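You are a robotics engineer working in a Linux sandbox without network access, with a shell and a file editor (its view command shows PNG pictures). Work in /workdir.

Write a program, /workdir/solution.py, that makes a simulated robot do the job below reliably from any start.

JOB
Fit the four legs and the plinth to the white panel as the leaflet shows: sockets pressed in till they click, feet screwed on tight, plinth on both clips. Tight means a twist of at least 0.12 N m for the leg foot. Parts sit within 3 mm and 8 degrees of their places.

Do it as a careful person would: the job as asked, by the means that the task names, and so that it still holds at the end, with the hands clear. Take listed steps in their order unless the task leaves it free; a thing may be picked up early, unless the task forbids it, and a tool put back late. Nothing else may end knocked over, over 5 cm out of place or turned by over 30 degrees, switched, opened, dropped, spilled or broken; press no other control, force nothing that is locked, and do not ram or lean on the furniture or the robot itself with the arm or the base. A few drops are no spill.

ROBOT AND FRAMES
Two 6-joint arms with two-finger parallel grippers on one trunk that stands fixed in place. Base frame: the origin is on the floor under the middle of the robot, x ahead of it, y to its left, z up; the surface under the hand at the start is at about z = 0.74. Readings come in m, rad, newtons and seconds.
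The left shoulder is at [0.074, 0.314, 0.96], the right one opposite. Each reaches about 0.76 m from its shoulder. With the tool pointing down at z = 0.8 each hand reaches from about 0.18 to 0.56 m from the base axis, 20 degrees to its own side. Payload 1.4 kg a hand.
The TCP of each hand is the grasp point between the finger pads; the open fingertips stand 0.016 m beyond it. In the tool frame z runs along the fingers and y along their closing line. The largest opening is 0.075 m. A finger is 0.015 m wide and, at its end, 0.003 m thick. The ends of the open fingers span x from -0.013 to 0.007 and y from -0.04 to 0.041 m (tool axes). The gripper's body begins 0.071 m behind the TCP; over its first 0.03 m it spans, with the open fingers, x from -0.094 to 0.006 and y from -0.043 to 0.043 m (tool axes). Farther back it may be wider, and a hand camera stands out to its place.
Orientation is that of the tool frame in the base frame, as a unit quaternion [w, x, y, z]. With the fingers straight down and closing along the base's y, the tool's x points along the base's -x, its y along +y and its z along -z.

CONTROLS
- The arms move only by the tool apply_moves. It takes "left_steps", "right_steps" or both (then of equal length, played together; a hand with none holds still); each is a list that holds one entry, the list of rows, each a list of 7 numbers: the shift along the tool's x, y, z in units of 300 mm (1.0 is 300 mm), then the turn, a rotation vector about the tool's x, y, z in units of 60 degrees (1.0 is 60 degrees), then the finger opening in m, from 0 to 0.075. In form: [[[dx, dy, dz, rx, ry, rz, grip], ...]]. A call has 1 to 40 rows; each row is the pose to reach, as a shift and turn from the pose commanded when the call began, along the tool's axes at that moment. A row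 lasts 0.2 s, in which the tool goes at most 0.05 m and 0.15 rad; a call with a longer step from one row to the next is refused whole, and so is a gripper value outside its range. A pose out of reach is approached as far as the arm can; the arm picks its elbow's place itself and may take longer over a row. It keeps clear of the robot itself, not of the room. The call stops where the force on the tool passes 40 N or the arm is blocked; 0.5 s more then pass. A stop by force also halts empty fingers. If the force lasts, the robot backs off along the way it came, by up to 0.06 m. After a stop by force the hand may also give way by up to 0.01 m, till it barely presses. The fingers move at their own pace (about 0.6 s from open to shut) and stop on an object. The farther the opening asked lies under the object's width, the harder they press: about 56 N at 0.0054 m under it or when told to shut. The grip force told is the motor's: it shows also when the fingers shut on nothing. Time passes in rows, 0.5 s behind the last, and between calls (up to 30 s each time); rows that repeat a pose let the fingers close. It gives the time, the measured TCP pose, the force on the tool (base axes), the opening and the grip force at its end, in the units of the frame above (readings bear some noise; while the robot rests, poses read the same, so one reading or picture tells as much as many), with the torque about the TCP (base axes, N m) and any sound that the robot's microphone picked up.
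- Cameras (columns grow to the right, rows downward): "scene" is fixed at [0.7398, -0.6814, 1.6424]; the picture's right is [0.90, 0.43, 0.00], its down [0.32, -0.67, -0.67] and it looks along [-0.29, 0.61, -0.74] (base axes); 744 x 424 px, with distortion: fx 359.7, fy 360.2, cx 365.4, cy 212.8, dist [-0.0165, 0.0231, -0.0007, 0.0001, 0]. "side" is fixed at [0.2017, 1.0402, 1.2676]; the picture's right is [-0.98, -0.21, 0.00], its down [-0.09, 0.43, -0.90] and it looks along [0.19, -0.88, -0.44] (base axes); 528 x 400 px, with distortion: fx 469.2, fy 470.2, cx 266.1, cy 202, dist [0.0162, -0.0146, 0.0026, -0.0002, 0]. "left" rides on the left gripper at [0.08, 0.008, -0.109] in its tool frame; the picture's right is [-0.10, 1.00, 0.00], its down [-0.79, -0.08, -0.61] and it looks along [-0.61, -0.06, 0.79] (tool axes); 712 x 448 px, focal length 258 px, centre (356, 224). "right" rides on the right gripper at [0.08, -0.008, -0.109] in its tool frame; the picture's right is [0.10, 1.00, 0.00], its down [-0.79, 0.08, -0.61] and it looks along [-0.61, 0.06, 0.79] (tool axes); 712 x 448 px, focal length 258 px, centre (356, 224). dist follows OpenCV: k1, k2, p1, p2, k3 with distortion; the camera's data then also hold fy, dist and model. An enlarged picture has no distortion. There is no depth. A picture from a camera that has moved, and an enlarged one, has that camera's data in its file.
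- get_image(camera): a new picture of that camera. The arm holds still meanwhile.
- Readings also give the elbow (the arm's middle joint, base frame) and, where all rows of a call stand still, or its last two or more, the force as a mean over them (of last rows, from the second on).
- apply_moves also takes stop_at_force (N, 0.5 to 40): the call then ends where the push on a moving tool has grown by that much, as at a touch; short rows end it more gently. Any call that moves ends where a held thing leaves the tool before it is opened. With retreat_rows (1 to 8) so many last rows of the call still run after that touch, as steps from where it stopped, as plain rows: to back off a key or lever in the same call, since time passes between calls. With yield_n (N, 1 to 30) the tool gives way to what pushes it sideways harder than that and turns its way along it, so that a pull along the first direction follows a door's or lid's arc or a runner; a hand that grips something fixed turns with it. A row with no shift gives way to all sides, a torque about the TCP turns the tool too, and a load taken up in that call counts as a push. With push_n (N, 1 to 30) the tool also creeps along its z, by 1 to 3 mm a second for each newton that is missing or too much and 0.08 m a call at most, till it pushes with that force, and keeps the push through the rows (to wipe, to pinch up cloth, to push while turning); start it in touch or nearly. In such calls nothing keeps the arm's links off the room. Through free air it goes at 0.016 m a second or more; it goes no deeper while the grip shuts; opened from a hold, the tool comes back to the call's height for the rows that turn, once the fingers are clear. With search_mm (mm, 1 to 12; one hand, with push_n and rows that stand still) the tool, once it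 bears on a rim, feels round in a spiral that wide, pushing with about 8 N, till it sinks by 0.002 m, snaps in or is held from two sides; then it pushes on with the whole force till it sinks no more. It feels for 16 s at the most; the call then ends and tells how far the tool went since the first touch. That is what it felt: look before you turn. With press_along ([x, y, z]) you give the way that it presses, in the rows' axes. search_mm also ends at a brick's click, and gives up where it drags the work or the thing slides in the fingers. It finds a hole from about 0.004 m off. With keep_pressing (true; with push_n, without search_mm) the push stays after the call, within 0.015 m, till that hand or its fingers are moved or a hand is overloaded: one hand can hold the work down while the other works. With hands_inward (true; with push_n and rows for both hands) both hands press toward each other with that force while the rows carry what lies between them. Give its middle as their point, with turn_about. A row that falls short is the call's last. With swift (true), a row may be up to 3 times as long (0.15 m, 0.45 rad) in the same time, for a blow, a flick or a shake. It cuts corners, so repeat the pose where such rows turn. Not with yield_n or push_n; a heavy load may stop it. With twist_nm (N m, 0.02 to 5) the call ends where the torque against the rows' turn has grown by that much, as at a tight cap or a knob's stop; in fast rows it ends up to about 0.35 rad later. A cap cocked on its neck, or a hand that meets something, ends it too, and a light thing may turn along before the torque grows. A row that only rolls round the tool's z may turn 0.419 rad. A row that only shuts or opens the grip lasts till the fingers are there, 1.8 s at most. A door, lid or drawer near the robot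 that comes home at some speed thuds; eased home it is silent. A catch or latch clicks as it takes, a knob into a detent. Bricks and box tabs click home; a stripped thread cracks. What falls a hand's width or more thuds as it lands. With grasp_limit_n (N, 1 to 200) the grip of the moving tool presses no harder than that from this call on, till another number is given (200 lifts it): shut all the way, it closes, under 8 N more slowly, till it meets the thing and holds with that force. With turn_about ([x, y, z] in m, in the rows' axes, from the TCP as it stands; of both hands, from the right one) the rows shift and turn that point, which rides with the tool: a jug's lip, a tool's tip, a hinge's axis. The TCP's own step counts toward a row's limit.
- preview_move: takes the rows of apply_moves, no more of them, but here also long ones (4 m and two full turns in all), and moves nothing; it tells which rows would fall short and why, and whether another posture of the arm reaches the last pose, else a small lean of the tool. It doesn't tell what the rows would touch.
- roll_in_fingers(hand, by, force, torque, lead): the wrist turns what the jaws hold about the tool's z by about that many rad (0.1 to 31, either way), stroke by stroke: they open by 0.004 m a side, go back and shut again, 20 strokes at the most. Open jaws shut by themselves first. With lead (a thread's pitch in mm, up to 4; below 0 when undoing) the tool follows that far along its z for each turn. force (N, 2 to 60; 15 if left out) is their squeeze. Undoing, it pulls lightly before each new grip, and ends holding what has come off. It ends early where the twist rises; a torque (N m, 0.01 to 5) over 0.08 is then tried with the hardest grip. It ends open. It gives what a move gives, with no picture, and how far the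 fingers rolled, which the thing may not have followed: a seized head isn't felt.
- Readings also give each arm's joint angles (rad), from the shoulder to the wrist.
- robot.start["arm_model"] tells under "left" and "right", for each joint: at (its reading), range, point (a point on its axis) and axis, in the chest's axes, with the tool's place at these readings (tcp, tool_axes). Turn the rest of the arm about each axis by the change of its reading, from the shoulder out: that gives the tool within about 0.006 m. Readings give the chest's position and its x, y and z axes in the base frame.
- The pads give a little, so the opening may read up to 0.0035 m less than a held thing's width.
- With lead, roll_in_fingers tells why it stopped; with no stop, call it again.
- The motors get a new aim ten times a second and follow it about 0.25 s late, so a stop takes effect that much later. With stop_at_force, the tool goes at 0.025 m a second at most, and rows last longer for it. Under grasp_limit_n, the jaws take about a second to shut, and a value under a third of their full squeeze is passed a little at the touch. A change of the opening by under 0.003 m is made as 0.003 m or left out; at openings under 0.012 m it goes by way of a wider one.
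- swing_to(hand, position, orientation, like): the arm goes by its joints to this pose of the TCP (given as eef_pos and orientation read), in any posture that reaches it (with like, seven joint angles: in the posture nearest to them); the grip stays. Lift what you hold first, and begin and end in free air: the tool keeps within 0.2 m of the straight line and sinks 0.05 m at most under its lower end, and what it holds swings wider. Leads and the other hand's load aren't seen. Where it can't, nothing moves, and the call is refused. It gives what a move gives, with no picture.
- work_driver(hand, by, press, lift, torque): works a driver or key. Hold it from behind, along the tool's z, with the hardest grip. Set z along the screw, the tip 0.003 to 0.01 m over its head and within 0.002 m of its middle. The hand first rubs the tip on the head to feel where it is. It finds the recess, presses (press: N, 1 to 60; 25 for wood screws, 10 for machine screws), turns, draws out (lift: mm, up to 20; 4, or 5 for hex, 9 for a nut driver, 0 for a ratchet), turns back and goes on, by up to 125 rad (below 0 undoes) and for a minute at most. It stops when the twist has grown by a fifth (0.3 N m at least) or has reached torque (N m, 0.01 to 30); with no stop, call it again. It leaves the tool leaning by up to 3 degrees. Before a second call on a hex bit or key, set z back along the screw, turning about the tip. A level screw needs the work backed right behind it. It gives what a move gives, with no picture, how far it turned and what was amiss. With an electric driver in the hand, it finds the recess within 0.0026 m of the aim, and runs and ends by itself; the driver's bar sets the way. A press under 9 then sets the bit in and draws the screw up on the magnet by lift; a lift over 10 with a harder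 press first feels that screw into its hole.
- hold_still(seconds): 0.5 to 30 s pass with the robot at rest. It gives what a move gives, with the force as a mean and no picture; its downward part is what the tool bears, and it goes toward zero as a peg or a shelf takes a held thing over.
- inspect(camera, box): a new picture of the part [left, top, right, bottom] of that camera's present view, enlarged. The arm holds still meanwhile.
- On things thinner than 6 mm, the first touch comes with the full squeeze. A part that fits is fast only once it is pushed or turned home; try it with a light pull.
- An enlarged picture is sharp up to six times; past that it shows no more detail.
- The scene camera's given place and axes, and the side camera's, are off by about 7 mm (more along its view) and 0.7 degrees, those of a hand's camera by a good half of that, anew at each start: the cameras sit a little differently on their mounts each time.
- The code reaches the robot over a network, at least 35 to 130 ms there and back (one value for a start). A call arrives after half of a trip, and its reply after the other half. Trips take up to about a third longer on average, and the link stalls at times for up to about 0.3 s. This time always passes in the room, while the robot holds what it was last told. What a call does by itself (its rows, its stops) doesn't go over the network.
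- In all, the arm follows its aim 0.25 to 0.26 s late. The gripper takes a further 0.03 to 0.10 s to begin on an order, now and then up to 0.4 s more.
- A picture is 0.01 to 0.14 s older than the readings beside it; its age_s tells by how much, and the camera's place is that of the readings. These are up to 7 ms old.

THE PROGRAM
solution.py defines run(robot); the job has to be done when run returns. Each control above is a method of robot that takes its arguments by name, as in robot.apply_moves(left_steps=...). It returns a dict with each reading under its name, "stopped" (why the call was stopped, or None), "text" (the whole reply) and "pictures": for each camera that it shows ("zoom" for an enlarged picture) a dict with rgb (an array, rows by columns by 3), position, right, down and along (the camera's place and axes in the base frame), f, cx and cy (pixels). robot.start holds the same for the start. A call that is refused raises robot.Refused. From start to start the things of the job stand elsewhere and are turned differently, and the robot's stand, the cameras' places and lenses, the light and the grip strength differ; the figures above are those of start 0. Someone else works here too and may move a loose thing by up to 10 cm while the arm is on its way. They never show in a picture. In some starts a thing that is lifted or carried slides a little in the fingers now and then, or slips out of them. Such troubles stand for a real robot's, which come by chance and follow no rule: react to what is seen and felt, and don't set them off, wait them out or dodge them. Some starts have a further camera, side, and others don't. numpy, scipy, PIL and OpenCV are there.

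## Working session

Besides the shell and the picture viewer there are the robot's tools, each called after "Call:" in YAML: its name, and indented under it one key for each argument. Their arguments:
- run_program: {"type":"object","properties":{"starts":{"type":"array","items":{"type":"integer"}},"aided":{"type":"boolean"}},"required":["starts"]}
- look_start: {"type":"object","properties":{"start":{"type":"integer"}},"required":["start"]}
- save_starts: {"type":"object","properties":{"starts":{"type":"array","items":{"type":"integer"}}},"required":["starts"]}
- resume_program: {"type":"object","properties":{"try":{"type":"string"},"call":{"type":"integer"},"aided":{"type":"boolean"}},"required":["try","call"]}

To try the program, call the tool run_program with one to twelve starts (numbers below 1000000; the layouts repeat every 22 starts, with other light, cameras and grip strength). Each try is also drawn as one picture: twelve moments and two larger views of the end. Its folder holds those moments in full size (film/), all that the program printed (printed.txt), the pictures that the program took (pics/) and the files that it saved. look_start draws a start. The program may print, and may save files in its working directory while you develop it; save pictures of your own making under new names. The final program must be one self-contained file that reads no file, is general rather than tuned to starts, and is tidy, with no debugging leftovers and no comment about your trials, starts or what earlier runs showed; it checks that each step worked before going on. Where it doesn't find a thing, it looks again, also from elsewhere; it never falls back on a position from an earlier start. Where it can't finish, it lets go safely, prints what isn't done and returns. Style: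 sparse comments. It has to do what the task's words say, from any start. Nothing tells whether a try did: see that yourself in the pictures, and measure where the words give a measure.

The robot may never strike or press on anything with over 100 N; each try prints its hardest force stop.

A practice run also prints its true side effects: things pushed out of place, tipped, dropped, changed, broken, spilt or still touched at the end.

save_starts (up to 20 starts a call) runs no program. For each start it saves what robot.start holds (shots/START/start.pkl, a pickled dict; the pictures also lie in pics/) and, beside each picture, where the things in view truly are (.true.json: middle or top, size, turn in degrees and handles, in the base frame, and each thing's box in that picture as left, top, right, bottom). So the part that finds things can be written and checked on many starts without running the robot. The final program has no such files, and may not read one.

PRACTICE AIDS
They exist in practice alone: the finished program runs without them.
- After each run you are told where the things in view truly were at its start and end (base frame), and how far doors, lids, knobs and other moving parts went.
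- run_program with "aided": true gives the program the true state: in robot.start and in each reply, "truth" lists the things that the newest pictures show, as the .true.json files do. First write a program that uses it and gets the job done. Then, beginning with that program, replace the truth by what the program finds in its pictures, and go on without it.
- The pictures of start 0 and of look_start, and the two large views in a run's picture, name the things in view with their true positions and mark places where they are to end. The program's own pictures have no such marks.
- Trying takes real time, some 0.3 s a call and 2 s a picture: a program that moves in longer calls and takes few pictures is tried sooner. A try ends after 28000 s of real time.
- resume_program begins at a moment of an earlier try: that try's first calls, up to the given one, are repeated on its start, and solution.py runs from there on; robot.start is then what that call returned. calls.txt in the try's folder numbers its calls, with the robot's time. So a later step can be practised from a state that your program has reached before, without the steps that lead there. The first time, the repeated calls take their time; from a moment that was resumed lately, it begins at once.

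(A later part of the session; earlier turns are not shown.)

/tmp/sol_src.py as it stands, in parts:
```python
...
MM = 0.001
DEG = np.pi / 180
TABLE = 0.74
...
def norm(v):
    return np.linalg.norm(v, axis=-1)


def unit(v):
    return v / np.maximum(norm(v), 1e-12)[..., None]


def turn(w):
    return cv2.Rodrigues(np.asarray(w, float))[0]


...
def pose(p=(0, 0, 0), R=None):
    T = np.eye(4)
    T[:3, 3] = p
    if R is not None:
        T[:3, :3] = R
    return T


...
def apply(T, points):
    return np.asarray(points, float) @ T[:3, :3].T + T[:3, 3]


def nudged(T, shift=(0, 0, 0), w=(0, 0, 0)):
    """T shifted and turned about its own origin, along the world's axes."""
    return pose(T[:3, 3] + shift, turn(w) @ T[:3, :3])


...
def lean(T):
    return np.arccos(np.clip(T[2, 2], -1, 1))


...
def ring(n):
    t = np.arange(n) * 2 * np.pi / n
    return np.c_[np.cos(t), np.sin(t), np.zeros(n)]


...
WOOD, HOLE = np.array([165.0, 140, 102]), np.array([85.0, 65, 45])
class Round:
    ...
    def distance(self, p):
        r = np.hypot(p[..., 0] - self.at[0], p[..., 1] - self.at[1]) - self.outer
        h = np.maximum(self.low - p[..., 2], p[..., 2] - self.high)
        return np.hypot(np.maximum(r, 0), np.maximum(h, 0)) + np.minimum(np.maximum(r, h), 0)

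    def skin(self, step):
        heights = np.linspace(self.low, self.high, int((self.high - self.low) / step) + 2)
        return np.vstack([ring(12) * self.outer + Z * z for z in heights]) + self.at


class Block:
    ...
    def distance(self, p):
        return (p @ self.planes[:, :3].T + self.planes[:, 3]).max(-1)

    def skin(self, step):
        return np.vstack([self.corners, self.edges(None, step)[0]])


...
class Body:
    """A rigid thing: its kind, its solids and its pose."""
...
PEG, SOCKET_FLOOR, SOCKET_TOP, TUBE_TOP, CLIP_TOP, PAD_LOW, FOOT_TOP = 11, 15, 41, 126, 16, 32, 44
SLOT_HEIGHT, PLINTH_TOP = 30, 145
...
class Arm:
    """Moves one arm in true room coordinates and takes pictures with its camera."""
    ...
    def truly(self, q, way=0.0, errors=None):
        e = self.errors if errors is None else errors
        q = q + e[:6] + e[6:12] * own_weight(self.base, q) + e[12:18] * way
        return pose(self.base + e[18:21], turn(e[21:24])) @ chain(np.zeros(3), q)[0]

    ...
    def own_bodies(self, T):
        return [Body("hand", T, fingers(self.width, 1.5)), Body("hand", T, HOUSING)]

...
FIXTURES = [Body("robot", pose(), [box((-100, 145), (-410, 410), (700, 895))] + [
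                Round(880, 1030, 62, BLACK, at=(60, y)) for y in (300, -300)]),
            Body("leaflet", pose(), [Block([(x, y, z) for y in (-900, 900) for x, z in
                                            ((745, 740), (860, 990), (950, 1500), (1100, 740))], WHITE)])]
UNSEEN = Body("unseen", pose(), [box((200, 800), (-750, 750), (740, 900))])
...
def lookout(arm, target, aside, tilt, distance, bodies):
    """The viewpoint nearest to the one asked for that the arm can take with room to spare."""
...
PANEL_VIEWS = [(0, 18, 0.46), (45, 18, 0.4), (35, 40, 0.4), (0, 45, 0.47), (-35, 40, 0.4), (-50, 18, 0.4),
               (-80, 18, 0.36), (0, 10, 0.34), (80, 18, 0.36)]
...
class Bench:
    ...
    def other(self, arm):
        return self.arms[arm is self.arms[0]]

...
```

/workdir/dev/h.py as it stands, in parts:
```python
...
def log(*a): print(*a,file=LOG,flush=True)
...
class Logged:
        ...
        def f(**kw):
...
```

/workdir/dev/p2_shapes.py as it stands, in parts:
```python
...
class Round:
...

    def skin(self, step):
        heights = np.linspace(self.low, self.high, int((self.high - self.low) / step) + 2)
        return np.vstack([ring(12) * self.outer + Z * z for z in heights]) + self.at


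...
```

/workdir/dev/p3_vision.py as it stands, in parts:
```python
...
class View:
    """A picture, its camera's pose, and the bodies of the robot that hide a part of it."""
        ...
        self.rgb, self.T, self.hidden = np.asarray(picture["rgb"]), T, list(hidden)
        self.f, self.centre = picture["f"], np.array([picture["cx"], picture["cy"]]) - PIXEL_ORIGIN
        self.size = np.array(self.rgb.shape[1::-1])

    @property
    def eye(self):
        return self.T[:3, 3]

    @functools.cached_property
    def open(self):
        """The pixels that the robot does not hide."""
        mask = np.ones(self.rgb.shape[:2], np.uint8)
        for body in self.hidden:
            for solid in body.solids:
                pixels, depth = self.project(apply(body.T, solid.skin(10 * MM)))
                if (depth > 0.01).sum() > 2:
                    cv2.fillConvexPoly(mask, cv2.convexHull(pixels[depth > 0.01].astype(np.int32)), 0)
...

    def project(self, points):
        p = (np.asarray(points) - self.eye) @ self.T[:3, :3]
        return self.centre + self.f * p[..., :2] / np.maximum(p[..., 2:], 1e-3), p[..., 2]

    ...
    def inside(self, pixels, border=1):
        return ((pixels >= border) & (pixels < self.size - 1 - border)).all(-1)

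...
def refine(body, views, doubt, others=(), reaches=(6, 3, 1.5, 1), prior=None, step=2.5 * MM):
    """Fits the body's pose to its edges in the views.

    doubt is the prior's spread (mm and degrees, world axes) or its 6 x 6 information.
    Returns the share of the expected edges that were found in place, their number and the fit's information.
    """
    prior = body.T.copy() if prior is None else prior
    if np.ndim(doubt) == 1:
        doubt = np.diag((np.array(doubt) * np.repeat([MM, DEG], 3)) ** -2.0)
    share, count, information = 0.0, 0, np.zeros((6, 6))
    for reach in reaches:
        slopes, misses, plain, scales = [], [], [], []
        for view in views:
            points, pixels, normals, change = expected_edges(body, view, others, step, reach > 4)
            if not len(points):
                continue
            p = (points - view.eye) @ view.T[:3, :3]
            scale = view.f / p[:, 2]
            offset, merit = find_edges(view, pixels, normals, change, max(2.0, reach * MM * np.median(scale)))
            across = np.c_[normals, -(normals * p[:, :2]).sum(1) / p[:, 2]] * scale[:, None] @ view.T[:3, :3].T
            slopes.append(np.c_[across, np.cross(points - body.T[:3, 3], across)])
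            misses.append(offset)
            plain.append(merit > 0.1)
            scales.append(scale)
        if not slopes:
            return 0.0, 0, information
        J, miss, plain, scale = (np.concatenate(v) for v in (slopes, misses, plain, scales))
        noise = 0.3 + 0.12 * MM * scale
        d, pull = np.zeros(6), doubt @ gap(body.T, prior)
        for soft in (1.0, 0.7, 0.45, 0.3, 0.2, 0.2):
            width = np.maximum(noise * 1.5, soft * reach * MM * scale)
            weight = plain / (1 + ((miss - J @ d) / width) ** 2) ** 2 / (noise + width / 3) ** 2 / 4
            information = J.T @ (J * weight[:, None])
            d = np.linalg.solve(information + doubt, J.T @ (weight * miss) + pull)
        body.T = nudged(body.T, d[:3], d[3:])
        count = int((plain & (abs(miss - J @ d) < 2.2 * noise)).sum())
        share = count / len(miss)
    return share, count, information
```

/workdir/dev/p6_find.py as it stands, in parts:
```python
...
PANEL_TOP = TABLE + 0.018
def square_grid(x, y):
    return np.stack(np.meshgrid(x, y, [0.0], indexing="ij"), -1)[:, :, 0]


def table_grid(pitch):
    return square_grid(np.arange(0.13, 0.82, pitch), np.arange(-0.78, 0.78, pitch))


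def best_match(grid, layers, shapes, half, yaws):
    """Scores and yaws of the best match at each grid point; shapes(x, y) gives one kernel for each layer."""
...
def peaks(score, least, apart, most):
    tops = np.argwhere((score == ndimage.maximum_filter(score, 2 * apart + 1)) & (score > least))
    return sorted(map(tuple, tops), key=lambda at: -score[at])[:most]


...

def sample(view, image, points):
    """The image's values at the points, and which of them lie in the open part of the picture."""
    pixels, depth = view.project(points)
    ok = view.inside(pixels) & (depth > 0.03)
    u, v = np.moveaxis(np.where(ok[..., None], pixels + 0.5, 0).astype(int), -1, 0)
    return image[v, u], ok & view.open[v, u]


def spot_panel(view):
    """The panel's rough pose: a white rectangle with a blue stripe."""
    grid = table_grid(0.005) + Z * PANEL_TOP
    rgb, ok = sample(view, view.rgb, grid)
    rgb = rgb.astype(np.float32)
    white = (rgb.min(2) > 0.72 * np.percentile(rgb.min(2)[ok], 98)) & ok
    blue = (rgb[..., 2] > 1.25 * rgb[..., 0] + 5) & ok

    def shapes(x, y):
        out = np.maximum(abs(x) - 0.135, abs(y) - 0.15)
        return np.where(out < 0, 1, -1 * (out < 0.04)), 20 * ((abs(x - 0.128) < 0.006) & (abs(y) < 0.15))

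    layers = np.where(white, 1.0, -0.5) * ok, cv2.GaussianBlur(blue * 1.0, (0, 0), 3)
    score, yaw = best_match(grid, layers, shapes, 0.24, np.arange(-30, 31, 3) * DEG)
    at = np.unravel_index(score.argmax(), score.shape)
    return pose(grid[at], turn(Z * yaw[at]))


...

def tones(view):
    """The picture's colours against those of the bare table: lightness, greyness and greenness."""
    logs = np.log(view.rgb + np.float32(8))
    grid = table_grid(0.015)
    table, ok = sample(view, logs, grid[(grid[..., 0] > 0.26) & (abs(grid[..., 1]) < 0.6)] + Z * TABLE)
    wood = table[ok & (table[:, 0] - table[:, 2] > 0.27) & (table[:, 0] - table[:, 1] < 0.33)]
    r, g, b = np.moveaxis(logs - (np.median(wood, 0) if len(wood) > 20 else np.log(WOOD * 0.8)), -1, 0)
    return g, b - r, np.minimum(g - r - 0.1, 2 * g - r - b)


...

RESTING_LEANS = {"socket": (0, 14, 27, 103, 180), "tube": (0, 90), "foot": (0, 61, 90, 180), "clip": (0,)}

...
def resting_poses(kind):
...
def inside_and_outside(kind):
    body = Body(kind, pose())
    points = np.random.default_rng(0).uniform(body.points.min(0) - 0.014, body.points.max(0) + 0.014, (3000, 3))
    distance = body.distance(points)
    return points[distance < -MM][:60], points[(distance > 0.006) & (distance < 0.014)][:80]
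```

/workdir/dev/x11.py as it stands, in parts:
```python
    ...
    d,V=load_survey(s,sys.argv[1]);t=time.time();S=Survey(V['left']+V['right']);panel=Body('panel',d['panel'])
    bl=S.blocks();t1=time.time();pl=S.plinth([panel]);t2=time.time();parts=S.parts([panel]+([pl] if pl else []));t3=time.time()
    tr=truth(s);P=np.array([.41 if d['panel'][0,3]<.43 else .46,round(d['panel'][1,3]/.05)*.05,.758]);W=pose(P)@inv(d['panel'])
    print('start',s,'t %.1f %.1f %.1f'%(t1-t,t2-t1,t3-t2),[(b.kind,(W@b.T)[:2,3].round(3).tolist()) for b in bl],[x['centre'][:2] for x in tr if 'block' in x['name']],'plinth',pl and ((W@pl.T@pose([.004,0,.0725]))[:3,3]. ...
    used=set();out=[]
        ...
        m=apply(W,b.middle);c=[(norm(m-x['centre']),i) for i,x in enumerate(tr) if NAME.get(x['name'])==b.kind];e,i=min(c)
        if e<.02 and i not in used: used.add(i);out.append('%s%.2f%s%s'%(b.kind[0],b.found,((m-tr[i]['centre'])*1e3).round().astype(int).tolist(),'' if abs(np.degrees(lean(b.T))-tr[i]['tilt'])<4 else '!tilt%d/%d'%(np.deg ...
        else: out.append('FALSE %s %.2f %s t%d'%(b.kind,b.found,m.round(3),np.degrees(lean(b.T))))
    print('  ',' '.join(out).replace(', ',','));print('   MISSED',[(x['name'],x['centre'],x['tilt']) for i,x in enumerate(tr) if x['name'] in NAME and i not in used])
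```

View /tmp/a.png

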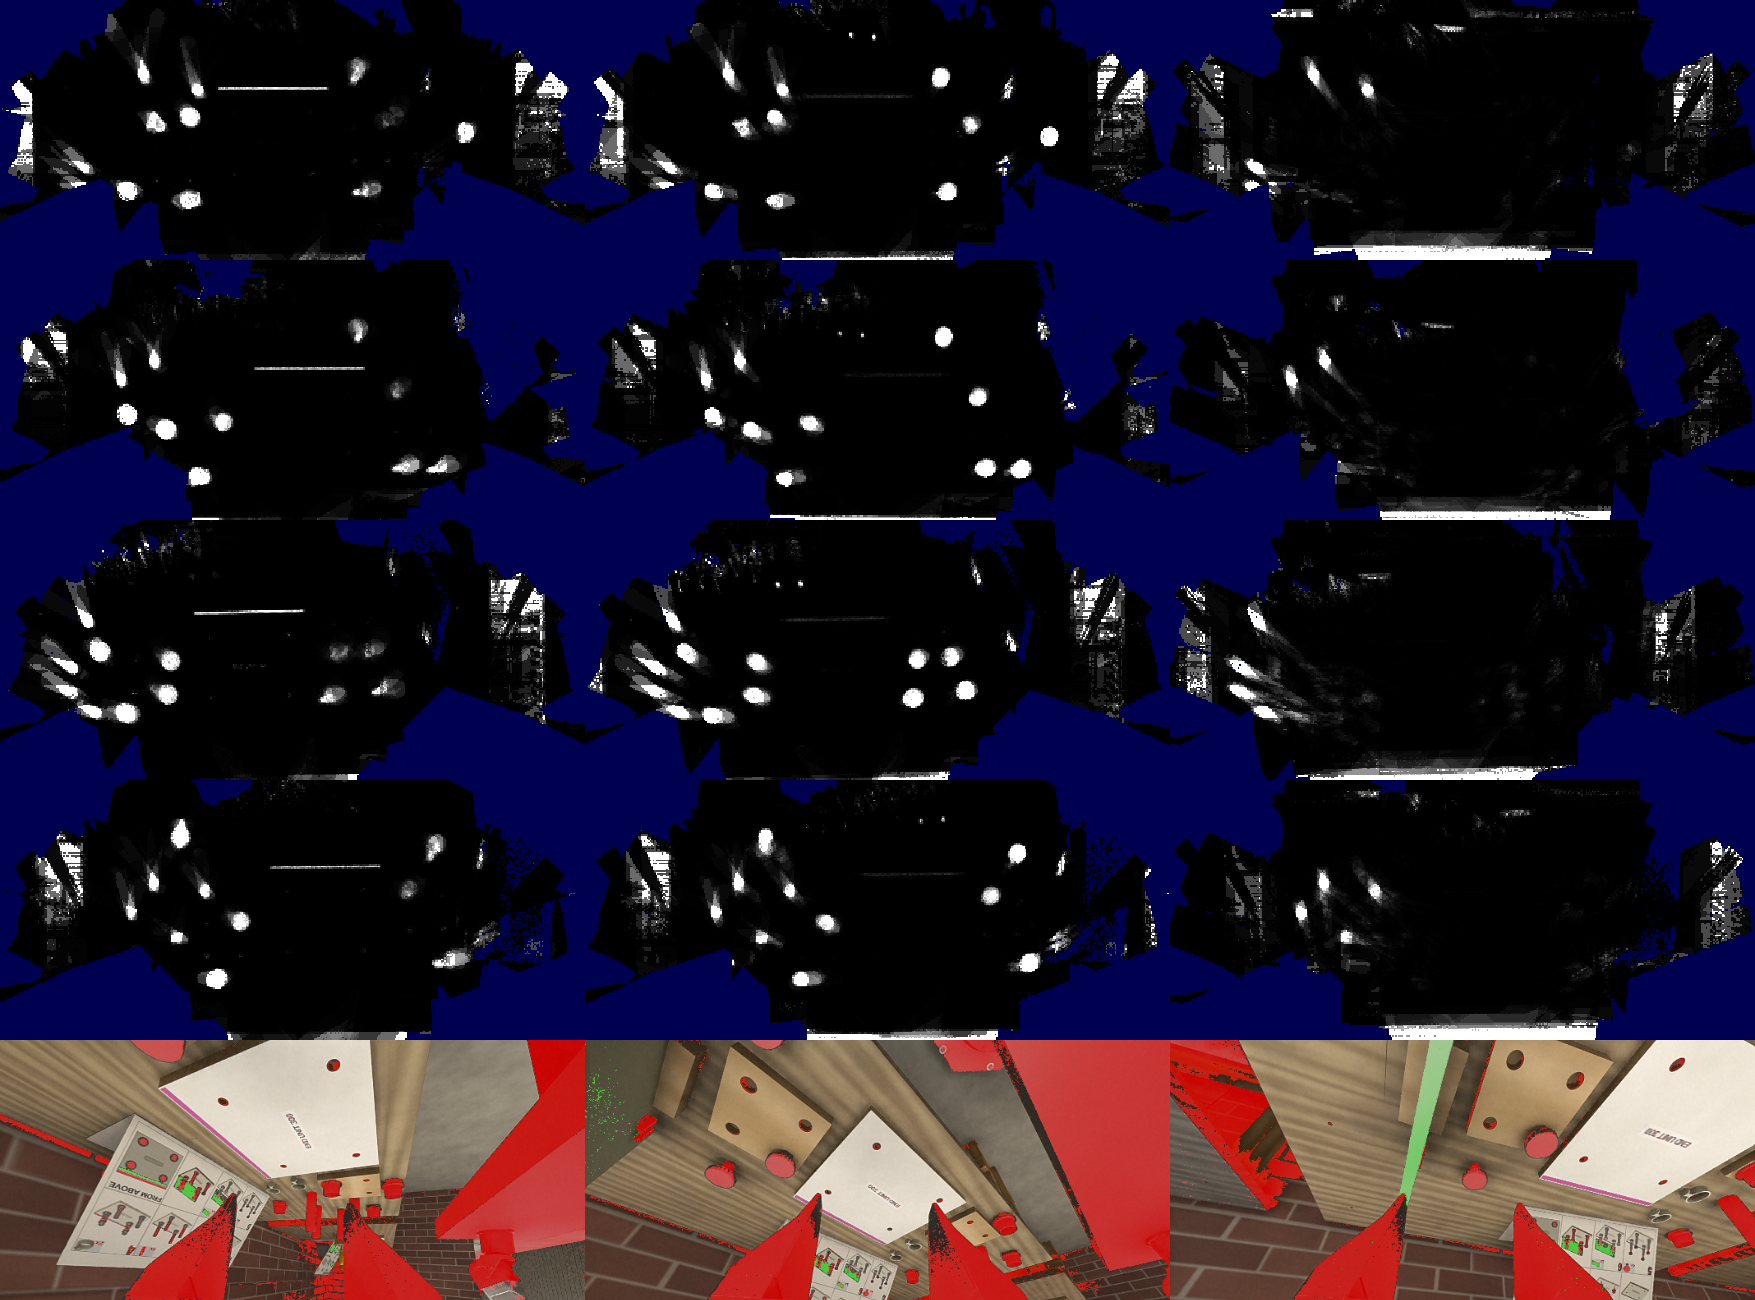

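```bash
cd /workdir/dev && python3 - <<'E'
s=open('p3_vision.py').read()
a=s.index("    @functools.cached_property");b=s.index("    def project(self")
s=s[:a]+'''    def uncovered(self, bodies=()):
        """The pixels that neither the robot nor the bodies hide."""
        mask = np.ones(self.rgb.shape[:2], np.uint8)
        for body in self.hidden + list(bodies):
            for solid in body.solids:
                pixels, depth = self.project(apply(body.T, solid.skin(10 * MM)))
                if (depth > 0.01).sum() > 2:
                    cv2.fillConvexPoly(mask, cv2.convexHull(pixels[depth > 0.01].astype(np.int32)), 0)
        return cv2.erode(mask, np.ones((5, 5), np.uint8))

    def from_above(self, image, grid):
        """The image's values on a level grid of points; zero where the picture doesn't show them."""
        corner = np.array([grid[0, 1] - grid[0, 0], grid[1, 0] - grid[0, 0], grid[0, 0] - self.eye])
        lens = np.array([[self.f, 0, self.centre[0]], [0, self.f, self.centre[1]], [0, 0, 1]])
        values = cv2.warpPerspective(image, lens @ (corner @ self.T[:3, :3]).T, grid.shape[1::-1],
                                     flags=cv2.INTER_NEAREST | cv2.WARP_INVERSE_MAP)
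        x, y, z = grid[:, :1, 0] - self.eye[0], grid[:1, :, 1] - self.eye[1], grid[0, 0, 2] - self.eye[2]
        ahead = x * self.T[0, 2] + y * self.T[1, 2] + z * self.T[2, 2]
        values[(ahead < 0.03) | (x * x + y * y + z * z > 0.65 ** 2)] = 0
        return values

'''+s[b:]
s=s.replace("slopes, misses, plain, scales = [], [], [], []","slopes, misses, plain, scales, strong = [], [], [], [], []")
s=s.replace("            scales.append(scale)\n","            scales.append(scale)\n            strong.append(norm(change) > 0.8)\n")
s=s.replace("J, miss, plain, scale = (np.concatenate(v) for v in (slopes, misses, plain, scales))","J, miss, plain, scale, strong = (np.concatenate(v) for v in (slopes, misses, plain, scales, strong))")
s=s.replace('''        count = int((plain & (abs(miss - J @ d) < 2.2 * noise)).sum())
        share = count / len(miss)
''','''        agree = plain & (abs(miss - J @ d) < 2.2 * noise)
        count, weight = int(agree.sum()), np.where(strong, 1, 0.15)
        found = agree @ weight / weight.sum()
''').replace("share, count, information = 0.0, 0","found, count, information = 0.0, 0").replace("return share, count, information","return found, count, information")
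open('p3_vision.py','w').write(s)

s=open('p6_find.py').read()
a=s.index("def sample(view");b=s.index("def spot_panel")
s=s[:a]+s[b:]
s=s.replace('''    rgb, ok = sample(view, view.rgb, grid)
    rgb = rgb.astype(np.float32)
''','''    rgb, ok = view.from_above(view.rgb, grid).astype(float), view.from_above(view.uncovered(), grid) > 0
''')
a=s.index("def tones(view)");b=s.index("RESTING_LEANS")
s=s[:a]+'''BARE, DARK, LEAFY = 1, 2, 3


def tones(view):
    """The picture against the bare table's colour: lightness, greyness, and a class for each pixel."""
    grid = square_grid(np.arange(0.27, 0.7, 0.01), np.arange(-0.6, 0.6, 0.01)) + Z * TABLE
    table = np.log(view.from_above(view.rgb * view.uncovered()[..., None], grid).reshape(-1, 3) + 8.0)
    wood = table[(table[:, 0] - table[:, 2] > 0.27) & (table[:, 0] - table[:, 1] < 0.33)]
    wood = np.median(wood, 0) if len(wood) > 20 else np.log(WOOD * 0.8)
    r, g, b = np.moveaxis(np.log(view.rgb + np.float32(8)) - np.float32(wood), -1, 0)
    kind = np.where((g < -1.0) | (b - r > 0.28) & (g < 0.05), DARK, BARE)
    kind[(g - r > 0.12) & (2 * g - r - b > 0.02) & (g > -1.2)] = LEAFY
    return np.clip(np.stack([128 + 100 * g, 128 + 100 * (b - r), kind * view.uncovered()], -1), 0, 255).astype(np.uint8)


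class Survey:
    """What a set of views shows on the table."""

    def __init__(self, views):
        self.views, self.tones = views, [tones(view) for view in views]

    def hide(self, bodies):
        for view, image in zip(self.views, self.tones):
            image[..., 2] *= view.uncovered(bodies)

    def gather(self, grid):
        return np.moveaxis([view.from_above(image, grid) for view, image in zip(self.views, self.tones)], -1, 0)

    def filled(self, grid, kind):
        """In what share of the views the points are of this class."""
        classes = self.gather(grid)[2]
        return (classes == kind).sum(0) / np.maximum((classes > 0).sum(0), 2.3)

    def surface(self, grid):
        """Mean lightness and greyness at the points, from the views in which no part hides them."""
        light, grey, classes = self.gather(grid)
        bare = classes == BARE
        return [((layer - np.float32(128)) * bare).sum(0) / (bare.sum(0) + 0.3) / 100 for layer in (light, grey)]

    def classes_at(self, points):
        found = []
        for view, image in zip(self.views, self.tones):
            pixels, depth = view.project(points)
            ok = view.inside(pixels) & (depth > 0.03)
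            u, v = np.where(ok[:, None], pixels + 0.5, 0).astype(int).T
            found.append(image[v, u, 2] * ok)
        return np.array(found)

    def fitted(self, body, others, doubt, reaches=(8, 5, 3, 1.5)):
        """Fits the body to the views that show it best; gives the share of its edges that were found."""
        shown = (self.classes_at(apply(body.T, body.points[::max(1, len(body.points) // 24)])) > 0).mean(1)
        worth = shown ** 3 / norm(body.middle - [view.eye for view in self.views])
        views = [self.views[i] for i in np.argsort(-worth)[:4] if worth[i] > 0.3]
        near = [other for other in others if norm(other.middle - body.middle) < 0.2 + other.radius]
        found, count, _ = refine(body, views, doubt, near, reaches, step=4 * MM)
        return found if count > 30 and len(views) > 1 else 0.0

    def blocks(self):
        grid = table_grid(0.004)
        light, grey = self.surface(grid + Z * (TABLE + 0.02))

        def shapes(x, y):
            out = np.maximum(abs(x), abs(y)) - 0.075
            return [share(out < 0) - share((out > 0) & (out < 0.016))]

        warm = np.clip(0.5 * light - grey, 0, 0.25) * (grey < 0.1)
        score, yaw = best_match(grid, [warm], shapes, 0.13, np.arange(-45, 45, 3) * DEG)
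        tops = sorted(peaks(score, 0.08, 35, 2), key=lambda at: at[1])
        return [Body(kind, pose(grid[at] + Z * TABLE, turn(Z * yaw[at])))
                for kind, at in zip(("high block", "block"), tops)]

    def plinth(self, others):
        grid = table_grid(0.004)

        def shapes(x, y):
            out = np.maximum(abs(x) - 0.008, abs(y) - 0.15)
            return [share(out < 0) - 0.5 * share((out > 0.004) & (out < 0.025))]

        top = self.filled(grid + Z * (TABLE + 0.151), LEAFY) ** 2
        score, yaw = best_match(grid, [top], shapes, 0.18, np.arange(0, 180, 3) * DEG)
        for at in peaks(score, 0.2, 30, 2):
            sides = []
            for flip in (0, np.pi):
                T = pose(grid[at] + Z * (TABLE + 0.008), turn(Z * (yaw[at] + flip))) @ pose(-8 * MM * X)
                body = Body("plinth", T)
                found = self.fitted(body, others, [15, 15, 6, 2, 2, 5], (15, 12, 8, 5, 3, 1.5))
                rails = apply(body.T, [(-7 * MM, y * MM, SLOT_HEIGHT * MM) for y in (-110, -90, 90, 110)])
                facing = [(view.eye - body.middle) @ body.T[:3, 0] < -0.1 for view in self.views]
                classes = self.classes_at(rails)[facing]
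                sides.append(((classes == DARK).sum() / ((classes > 0).sum() + 4), found, body))
            _, found, body = max(sides, key=lambda side: side[0])
            if found > 0.3:
                return body
        return None

    def clips(self, others):
        grid, candidates = table_grid(0.002), []

        def shapes(x, y):
            r, tab = np.hypot(x, y), (x > 0.02) & (x < 0.035) & (abs(y) < np.where(x > 0.031, 0.009, 0.003))
            return [share((abs(r - 0.0195) < 0.002) | tab) - 0.5 * share((abs(r - 0.0265) < 0.002) & ~tab)
                    - 0.5 * share(abs(r - 0.013) < 0.002)]

        for level in (TABLE, PANEL_TOP + 0.002):
            light, grey = self.surface(grid + Z * (level + CLIP_TOP * MM))
            pale = np.clip(light, -0.3, 0.6) + np.minimum(grey, 0.6 - grey)
            score, yaw = best_match(grid, [pale], shapes, 0.04, np.arange(0, 360, 12) * DEG)
            candidates += [(score[at], pose(grid[at] + Z * level, turn(Z * yaw[at])))
                           for at in peaks(score, 0.08, 12, 6)]
        fits = []
        for _, T in sorted(candidates, key=lambda c: -c[0])[:8]:
            body = Body("clip", T)
            fits.append((self.fitted(body, others, [5, 5, 3, 3, 3, 12], (4, 3, 2, 1.5)), body))
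        return fits

    def dark_parts(self, others):
        pitch = 0.006
        grid, fits = table_grid(pitch), []
        hull = [self.filled(grid + Z * (TABLE + z), DARK) ** 3 for z in np.arange(0.003, 0.165, pitch)]
        hull = np.pad(np.float32(hull), ((0, 4), (16, 16), (16, 16)))
        for kind in ("socket", "tube", "foot"):
            poses = resting_poses(kind)
            scores = np.zeros((len(poses), *grid.shape[:2]), np.float32)
            for T, score in zip(poses, scores):
                for points, sign in zip(inside_and_outside(kind), (1, -1)):
                    cells = np.round(apply(T, points) / pitch - [-16, -16, 0.5]).astype(int)
                    cells = cells[cells[:, 2] >= 0]
                    score += sign / len(cells) * sum(hull[k, i:i + len(score), j:j + score.shape[1]]
                                                     for i, j, k in cells)
            for at in peaks(scores.max(0), 0.25, 5, 14):
                best = np.argsort(-scores[:, at[0], at[1]])
                leans = np.array([round(lean(poses[k]) / 0.3) for k in best])
                for k in best[np.sort(np.unique(leans, return_index=True)[1])][:3]:
                    body = Body(kind, nudged(poses[k], grid[at] + Z * TABLE))
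                    fits.append((self.fitted(body, others, [8, 8, 4, 12, 12, 12]), body))
                    if fits[-1][0] > 0.85:
                        break
        return fits

    def parts(self, ground, fixed):
        """The loose parts on the ground bodies or the table, apart from the fixed ones; the best fitting first."""
        self.hide(fixed)
        parts = []
        for found, body in sorted(self.dark_parts(ground + fixed) + self.clips(ground + fixed), key=lambda f: -f[0]):
            points = apply(body.T, inside_and_outside(body.kind)[0])
            if found > 0.35 and all((other.distance(points) < 0).mean() < 0.12 for other in fixed + parts):
                body.found = self.fitted(body, ground + fixed + parts, [4, 4, 4, 6, 6, 6], (3, 1.5))
                if body.found > 0.45:
                    parts.append(body)
        return parts


'''+s[b:]
open('p6_find.py','w').write(s)
s=open('x11.py').read()
s=s.replace("S.parts([panel]+([pl] if pl else []))","S.parts([panel]+bl,[pl] if pl else [])")
s=s.replace("[(b.kind,(W@b.T)[:2,3].round(3).tolist()) for b in bl],[x['centre'][:2] for x in tr if 'block' in x['name']]","len(bl)")
open('x11.py','w').write(s)
E
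python3 x11.py 017 0 3 8 10 13 14 17 19
```

```text
start 0 t 0.7 0.7 6.4 2 plinth (array([ 0.482, -0.346,  0.819]), -94) [([0.483, -0.346, 0.82], 176.0)]
   s0.80[0,0,0] s0.75[-1,1,0] t0.73[0,2,1] f0.72[-1,1,0] c0.70[2,1,-2] c0.69[0,1,-1] f0.68[1,0,-2] t0.66[-1,2,2] f0.65[1,-1,-3] s0.65[-1,0,2] t0.67[0,1,1] s0.56[-1,0,3] f0.56[8,-13,-1]!tilt52/0 t0.55[0,-1,1]
   MISSED []
start 3 t 0.5 0.5 5.6 2 plinth (array([ 0.493, -0.307,  0.82 ]), -95) [([0.495, -0.309, 0.82], 175.0)]
   c0.84[-1,1,1] c0.79[1,1,-2] s0.73[-1,1,1] t0.73[0,1,0] t0.72[-1,2,0] t0.70[0,1,1] f0.67[3,0,-5] t0.62[0,0,1] s0.61[-1,0,1] f0.61[0,2,1] f0.60[0,0,0] f0.60[9,7,3]!tilt57/0 s0.56[0,1,0]
   MISSED [('leg socket', [0.293, 0.571, 0.76], 0)]
start 8 t 0.5 0.5 5.5 2 plinth (array([ 0.503, -0.448,  0.82 ]), -89) [([0.502, -0.448, 0.82], -179.0)]
   c0.81[0,-1,0] t0.77[1,2,-2] f0.77[0,0,-1] c0.75[1,0,-2] f0.68[-1,0,-1] t0.68[0,1,1] f0.68[-1,0,0] s0.65[0,0,0] f0.67[0,1,-1] t0.64[1,0,0] t0.62[1,0,0] s0.60[-2,1,0] s0.65[-1,0,0] s0.58[0,1,1]
   MISSED []
start 10 t 0.4 0.5 5.2 2 plinth (array([ 0.485, -0.45 ,  0.819]), -88) [([0.486, -0.448, 0.82], -177.0)]
   c0.84[0,1,-2] s0.74[0,1,-1] f0.70[0,0,-3] f0.69[0,1,-2] t0.68[0,1,0] c0.69[-1,2,-1] f0.66[0,1,0] f0.70[1,0,-3] t0.64[0,2,0] t0.65[0,1,0] s0.58[0,0,0] s0.57[-2,2,0] s0.45[0,3,-2]
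   MISSED [('leg tube', [0.326, 0.492, 0.803], 0)]
start 13 t 0.4 0.4 5.3 2 plinth (array([ 0.439, -0.396,  0.819]), -72) [([0.439, -0.395, 0.82], -162.0)]
   f0.75[-1,0,-2] t0.69[2,0,-1] c0.71[2,-1,-1] s0.67[1,1,-1] f0.68[2,0,-4] c0.67[1,0,2] s0.61[0,0,0] f0.59[-1,1,0] f0.56[0,1,0] t0.52[1,0,5] t0.55[1,-1,-1] s0.52[1,3,0]
   MISSED [('leg tube', [0.681, 0.435, 0.803], 0), ('leg socket', [0.412, 0.489, 0.76], 0)]
start 14 t 0.4 0.5 5.1 2 plinth (array([ 0.544, -0.484,  0.819]), -70) [([0.543, -0.483, 0.82], -160.0)]
   c0.82[2,-1,-2] f0.81[0,1,0] f0.78[0,0,-3] f0.77[-1,1,0] s0.72[0,0,0] f0.69[0,0,-1] s0.72[1,0,0] t0.69[1,0,1] s0.69[0,0,0] t0.69[0,-1,1] c0.62[0,1,1]!tilt4/0 t0.64[0,0,4] t0.63[0,1,4] s0.58[1,1,2]
   MISSED []
start 17 t 0.4 0.4 5.3 2 plinth (array([ 0.587, -0.331,  0.821]), -63) [([0.587, -0.332, 0.82], -155.0)]
   c0.82[1,0,4] f0.80[0,1,-1] f0.78[-1,1,0] s0.75[1,3,-1] f0.73[0,0,0] c0.73[0,1,4] f0.73[-1,0,0] t0.71[0,0,6] t0.69[-1,0,0] s0.71[1,1,4] t0.60[0,0,7] s0.81[0,1,0] t0.48[1,3,0]
   MISSED [('leg socket', [0.462, 0.309, 0.767], 0)]
start 19 t 0.4 0.5 5.1 2 plinth (array([ 0.484, -0.499,  0.82 ]), -94) [([0.482, -0.495, 0.82], 175.0)]
   c0.78[-2,0,0] f0.76[1,-2,-3] f0.74[1,-1,-1] f0.71[0,-1,-1] s0.69[0,0,1] t0.68[-1,-1,0] c0.65[0,0,0] t0.55[-1,0,1] s0.54[-3,-1,1] t0.54[-2,0,2] s0.55[-2,0,0] t0.51[-3,-1,3] s0.53[-3,0,2]
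   MISSED [('leg foot', [0.364, -0.641, 0.762], 0)]
```

```bash
cd /workdir/dev && python3 - <<'E'
s=open('p3_vision.py').read()
a=s.index("    def uncovered(self");b=s.index("    def from_above")
s=s[:a]+'''    def covered(self, bodies):
        """The pixels in which the bodies lie."""
        mask = np.zeros(self.rgb.shape[:2], np.uint8)
        for body in bodies:
            for solid in body.solids:
                pixels, depth = self.project(apply(body.T, solid.skin(10 * MM)))
                if (depth > 0.01).sum() > 2:
                    cv2.fillConvexPoly(mask, cv2.convexHull(np.int32(8 * pixels[depth > 0.01])), 1, shift=3)
        return mask

    def uncovered(self, bodies=()):
        return 1 - cv2.dilate(self.covered(self.hidden + list(bodies)), np.ones((5, 5), np.uint8))

'''+s[b:]
open('p3_vision.py','w').write(s)
s=open('p2_shapes.py').read()
s=s.replace("    def skin(self, step):\n        heights","    @functools.cache\n    def skin(self, step):\n        heights").replace("ring(12) * self.outer","ring(14) * self.outer")
s=s.replace("    def skin(self, step):\n        return np.vstack([self.corners","    def skin(self, step):\n        return np.vstack([self.corners")
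open('p2_shapes.py','w').write(s)
s=open('p6_find.py').read()
a=s.index("    def parts(self");b=s.index("RESTING_LEANS")
s=s[:a]+'''    def overlap(self, body):
        """The dark and the bare area that the body covers in a mean view, in square metres."""
        areas, seen = np.zeros(4), 0.01
        for view, image in zip(self.views, self.tones):
            pixel, depth = view.project(body.middle)
            if view.inside(pixel) and 0.05 < depth and norm(body.middle - view.eye) < 0.6:
                counts = np.bincount(image[..., 2][view.covered([body]) > 0], minlength=4)
                areas += counts * (depth / view.f) ** 2 * depth / norm(body.middle - view.eye)
                seen += counts[1:].sum() / max(counts.sum(), 1)
        return areas[DARK] / seen, areas[BARE] / seen

    def parts(self, ground, fixed):
        """The loose parts on the table or the ground bodies, apart from the fixed ones."""
        self.hide(fixed)
        parts, ranked = [], []
        for found, body in self.dark_parts(ground + fixed):
            if found > 0.3:
                dark, bare = self.overlap(body)
                ranked.append((dark - 2.5 * bare, body, dark / (dark + bare + 1e-9) > 0.75))
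        ranked += [(found * 1e-6, body, found > 0.5) for found, body in self.clips(ground + fixed)]
        for _, body, likely in sorted(ranked, key=lambda entry: -entry[0]):
            points = apply(body.T, inside_and_outside(body.kind)[0])
            if likely and all((other.distance(points) < 0).mean() < 0.1 for other in fixed + parts):
                body.found = self.fitted(body, ground + fixed + parts, [4, 4, 4, 6, 6, 6], (3, 1.5))
                body.pure = self.overlap(body)
                if body.found > 0.4:
                    parts.append(body)
        return parts


'''+s[b:]
open('p6_find.py','w').write(s)
s=open('x11.py').read()
s=s.replace("'%s%.2f%s%s'%(b.kind[0],b.found,","'%s%.2f/%.2f%s%s'%(b.kind[0],b.found,b.pure[0]/sum(b.pure),").replace("'FALSE %s %.2f %s t%d'%(b.kind,b.found,","'FALSE %s %.2f/%.2f %s t%d'%(b.kind,b.found,b.pure[0]/sum(b.pure),")
open('x11.py','w').write(s)
E
python3 x11.py 017 0 3 8 10 13 14 17 19
cat > x13.py <<'E'
from tools import *
class Rb: pass
r=Rb();r.start=pickle.load(open('../shots/2/start.pkl','rb'));a=Arm(r,'right')
g=square_grid(np.arange(.23,.73,.025),np.arange(-.67,-.04,.025))
def vis(q):
    T=a.truly(q);v=View(a.lens,T@a.mount,a.own_bodies(T));m=cv2.erode(v.uncovered(),np.ones((25,25)),borderValue=0)
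    ok=np.array([v.from_above(m,g+Z*(TABLE+z)) for z in(.02,.11)])>0
    d=unit(v.eye-(g+Z*(TABLE+.05)));w=np.minimum(1,(.42/norm(v.eye-g-Z*TABLE))**2)
    return ok*w,d
C=[]
for x in np.arange(.24,.7,.06):
  for y in np.arange(.1,.7,.08):
    for asd in(-75,-50,-25,0,25,50,75):
      for dist in(.4,.47):
        q=lookout(a,np.array([x,-y,TABLE]),-asd,10,dist,FIXTURES+[UNSEEN])
        if q is not None: C.append(((round(x,2),round(y,2),asd,dist),)+vis(q))
print(len(C))
def info(w,d): return w[...,None,None]*(np.eye(3)-d[...,:,None]*d[...,None,:])
I=sum(info(*vis(lookout(a,np.array([.435,0,.758]),*p,FIXTURES+[UNSEEN]))) for p in PANEL_VIEWS)*.7
f=lambda I:-(1/(np.linalg.eigvalsh(I)[...,0]+.06)).mean()
for k in range(10):
    c=max(C,key=lambda c:f(I+info(*c[1:])));I=I+info(*c[1:]);print(tuple(map(float,c[0])),round(f(I),2),np.percentile(np.linalg.eigvalsh(I)[...,0],[1,5,50]))
E
python3 x13.py
```

```text
start 0 t 0.5 0.5 5.5 2 plinth (array([ 0.482, -0.346,  0.819]), -94) [([0.483, -0.346, 0.82], 176.0)]
   t0.55/0.87[0,-1,1] t0.67/0.86[0,1,1] t0.73/0.85[0,2,1] t0.66/0.84[-1,2,2] s0.40/0.87[0,-2,1]!tilt21/0 f0.56/0.87[8,-13,-1]!tilt52/0 s0.75/0.86[-1,1,0] s0.80/0.84[0,0,0] f0.72/0.83[-1,1,0] f0.68/0.81[1,0,-2] s0.55/0.82[-1,1,3] c0.70/0.00[2,1,-2] c0.69/0.00[0,1,-1]
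   MISSED [('leg foot', [0.486, -0.242, 0.768], 0)]
start 3 t 0.4 0.4 5.3 2 plinth (array([ 0.493, -0.307,  0.82 ]), -95) [([0.495, -0.309, 0.82], 175.0)]
   t0.73/0.88[0,1,0] t0.72/0.88[-1,2,0] t0.70/0.86[0,1,1] t0.65/0.84[0,0,0] s0.53/0.89[0,1,0] s0.63/0.89[-1,0,1] f0.60/0.86[0,0,0] f0.61/0.88[0,2,1] f0.60/0.82[9,7,3]!tilt57/0 s0.73/0.82[-1,1,1] FALSE foot 0.42/0.86 [ 0.579 -0.65   0.765] t90 f0.67/0.79[3,0,-5] c0.84/0.00[-1,1,1] c0.86/0.05[1,1,-2]
   MISSED [('leg socket', [0.293, 0.571, 0.76], 0)]
start 8 t 0.4 0.4 5.2 2 plinth (array([ 0.503, -0.448,  0.82 ]), -89) [([0.502, -0.448, 0.82], -179.0)]
   t0.64/0.83[1,0,0] t0.77/0.82[1,2,-2] s0.65/0.85[-1,0,0] t0.62/0.79[1,0,0] s0.66/0.84[0,0,0] s0.58/0.81[0,1,0] f0.75/0.82[1,0,0] s0.60/0.80[-2,1,0] t0.70/0.75[0,0,0] c0.81/0.00[0,-1,0] c0.75/0.00[1,0,-2]
   MISSED [('leg foot', [0.421, -0.275, 0.768], 0), ('leg foot', [0.57, -0.312, 0.758], 61), ('leg foot', [0.666, -0.222, 0.762], 0)]
start 10 t 0.4 0.5 5.0 2 plinth (array([ 0.485, -0.45 ,  0.819]), -88) [([0.486, -0.448, 0.82], -177.0)]
   t0.68/0.85[0,1,0] t0.64/0.87[0,1,0] t0.66/0.86[0,2,0] s0.57/0.86[-2,2,0] s0.74/0.86[0,1,-1] f0.66/0.81[0,1,0] s0.45/0.78[0,3,-2] f0.70/0.78[1,0,-3] f0.69/0.77[0,1,-2] c0.84/0.00[0,1,-2] c0.78/0.09[-1,2,-1]
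   MISSED [('leg tube', [0.326, 0.492, 0.803], 0), ('leg socket', [0.436, 0.233, 0.767], 0), ('leg foot', [0.701, -0.315, 0.762], 0)]
start 13 t 0.4 0.4 5.0 2 plinth (array([ 0.439, -0.396,  0.819]), -72) [([0.439, -0.395, 0.82], -162.0)]
   t0.43/0.84[0,-1,2] t0.69/0.82[2,0,-1] t0.53/0.82[1,0,5] FALSE foot 0.51/0.87 [0.269 0.362 0.759] t59 t0.56/0.81[1,-1,-1] s0.52/0.87[2,3,-1] f0.61/0.84[0,1,0] s0.52/0.81[1,3,0] f0.56/0.83[0,1,0] s0.63/0.79[1,1,-1] f0.68/0.79[2,0,-4] c0.70/0.00[1,0,0] c0.68/0.00[1,0,2]
   MISSED [('leg socket', [0.258, 0.359, 0.761], 27), ('leg foot', [0.471, -0.199, 0.768], 0)]
start 14 t 0.4 0.4 5.0 2 plinth (array([ 0.544, -0.484,  0.819]), -70) [([0.543, -0.483, 0.82], -160.0)]
   t0.65/0.88[0,-1,1] t0.62/0.85[0,1,4] s0.75/0.90[0,0,0] t0.64/0.82[0,0,4] s0.41/0.88[0,3,-1]!tilt176/27 s0.42/0.86[1,3,0]!tilt11/0 f0.76/0.85[-1,1,0] f0.81/0.85[0,1,0] t0.73/0.80[1,0,1] s0.71/0.79[1,0,0] f0.69/0.78[0,0,-1] c0.82/0.01[2,-1,-2] c0.62/0.00[0,1,1]!tilt4/0
   MISSED [('leg foot', [0.459, -0.271, 0.768], 0)]
start 17 t 0.4 0.5 5.4 2 plinth (array([ 0.587, -0.331,  0.821]), -63) [([0.587, -0.332, 0.82], -155.0)]
   t0.60/0.90[0,0,7] t0.53/0.91[0,2,4] t0.71/0.88[0,0,6] t0.69/0.92[-1,0,0] s0.78/0.93[1,3,-1] s0.71/0.89[1,1,4] s0.82/0.89[0,1,0] s0.62/0.86[2,1,2] f0.73/0.88[0,0,0] f0.78/0.87[-1,1,0] f0.73/0.76[-1,0,0] c0.82/0.00[1,0,4] c0.73/0.00[0,1,4]
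   MISSED [('leg foot', [0.457, -0.119, 0.768], 0)]
start 19 t 0.4 0.4 5.1 2 plinth (array([ 0.484, -0.499,  0.82 ]), -94) [([0.482, -0.495, 0.82], 175.0)]
   t0.54/0.85[-1,0,1] t0.68/0.84[-1,-1,0] t0.51/0.82[-3,-1,4] s0.54/0.87[-2,0,0] f0.68/0.89[1,-2,-1] s0.42/0.84[-3,1,1]!tilt7/0 t0.53/0.80[-2,0,2] s0.56/0.79[-3,-1,1] s0.70/0.80[0,0,0] f0.74/0.78[1,-1,-1] c0.78/0.01[-2,0,0] c0.65/0.07[0,0,0]
   MISSED [('leg foot', [0.364, -0.641, 0.762], 0), ('leg foot', [0.504, -0.31, 0.768], 0)]
452Traceback (most recent call last):
  File "/workdir/dev/x13.py", line 19, in <module>
    I=sum(info(*vis(lookout(a,np.array([.435,0,.758]),*p,FIXTURES+[UNSEEN]))) for p in PANEL_VIEWS)*.7
      ~~~^^^^^^^^^^^^^^^^^^^^^^^^^^^^^^^^^^^^^^^^^^^^^^^^^^^^^^^^^^^^^^^^^^^^^^^^^^^^^^^^^^^^^^^^^^
  File "/workdir/dev/x13.py", line 19, in <genexpr>
    I=sum(info(*vis(lookout(a,np.array([.435,0,.758]),*p,FIXTURES+[UNSEEN]))) for p in PANEL_VIEWS)*.7
                ~~~^^^^^^^^^^^^^^^^^^^^^^^^^^^^^^^^^^^^^^^^^^^^^^^^^^^^^^^^^
  File "/workdir/dev/x13.py", line 6, in vis
    T=a.truly(q);v=View(a.lens,T@a.mount,a.own_bodies(T));m=cv2.erode(v.uncovered(),np.ones((25,25)),borderValue=0)
  File "sol", line 539, in truly
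TypeError: unsupported operand type(s) for +: 'NoneType' and 'float'
```

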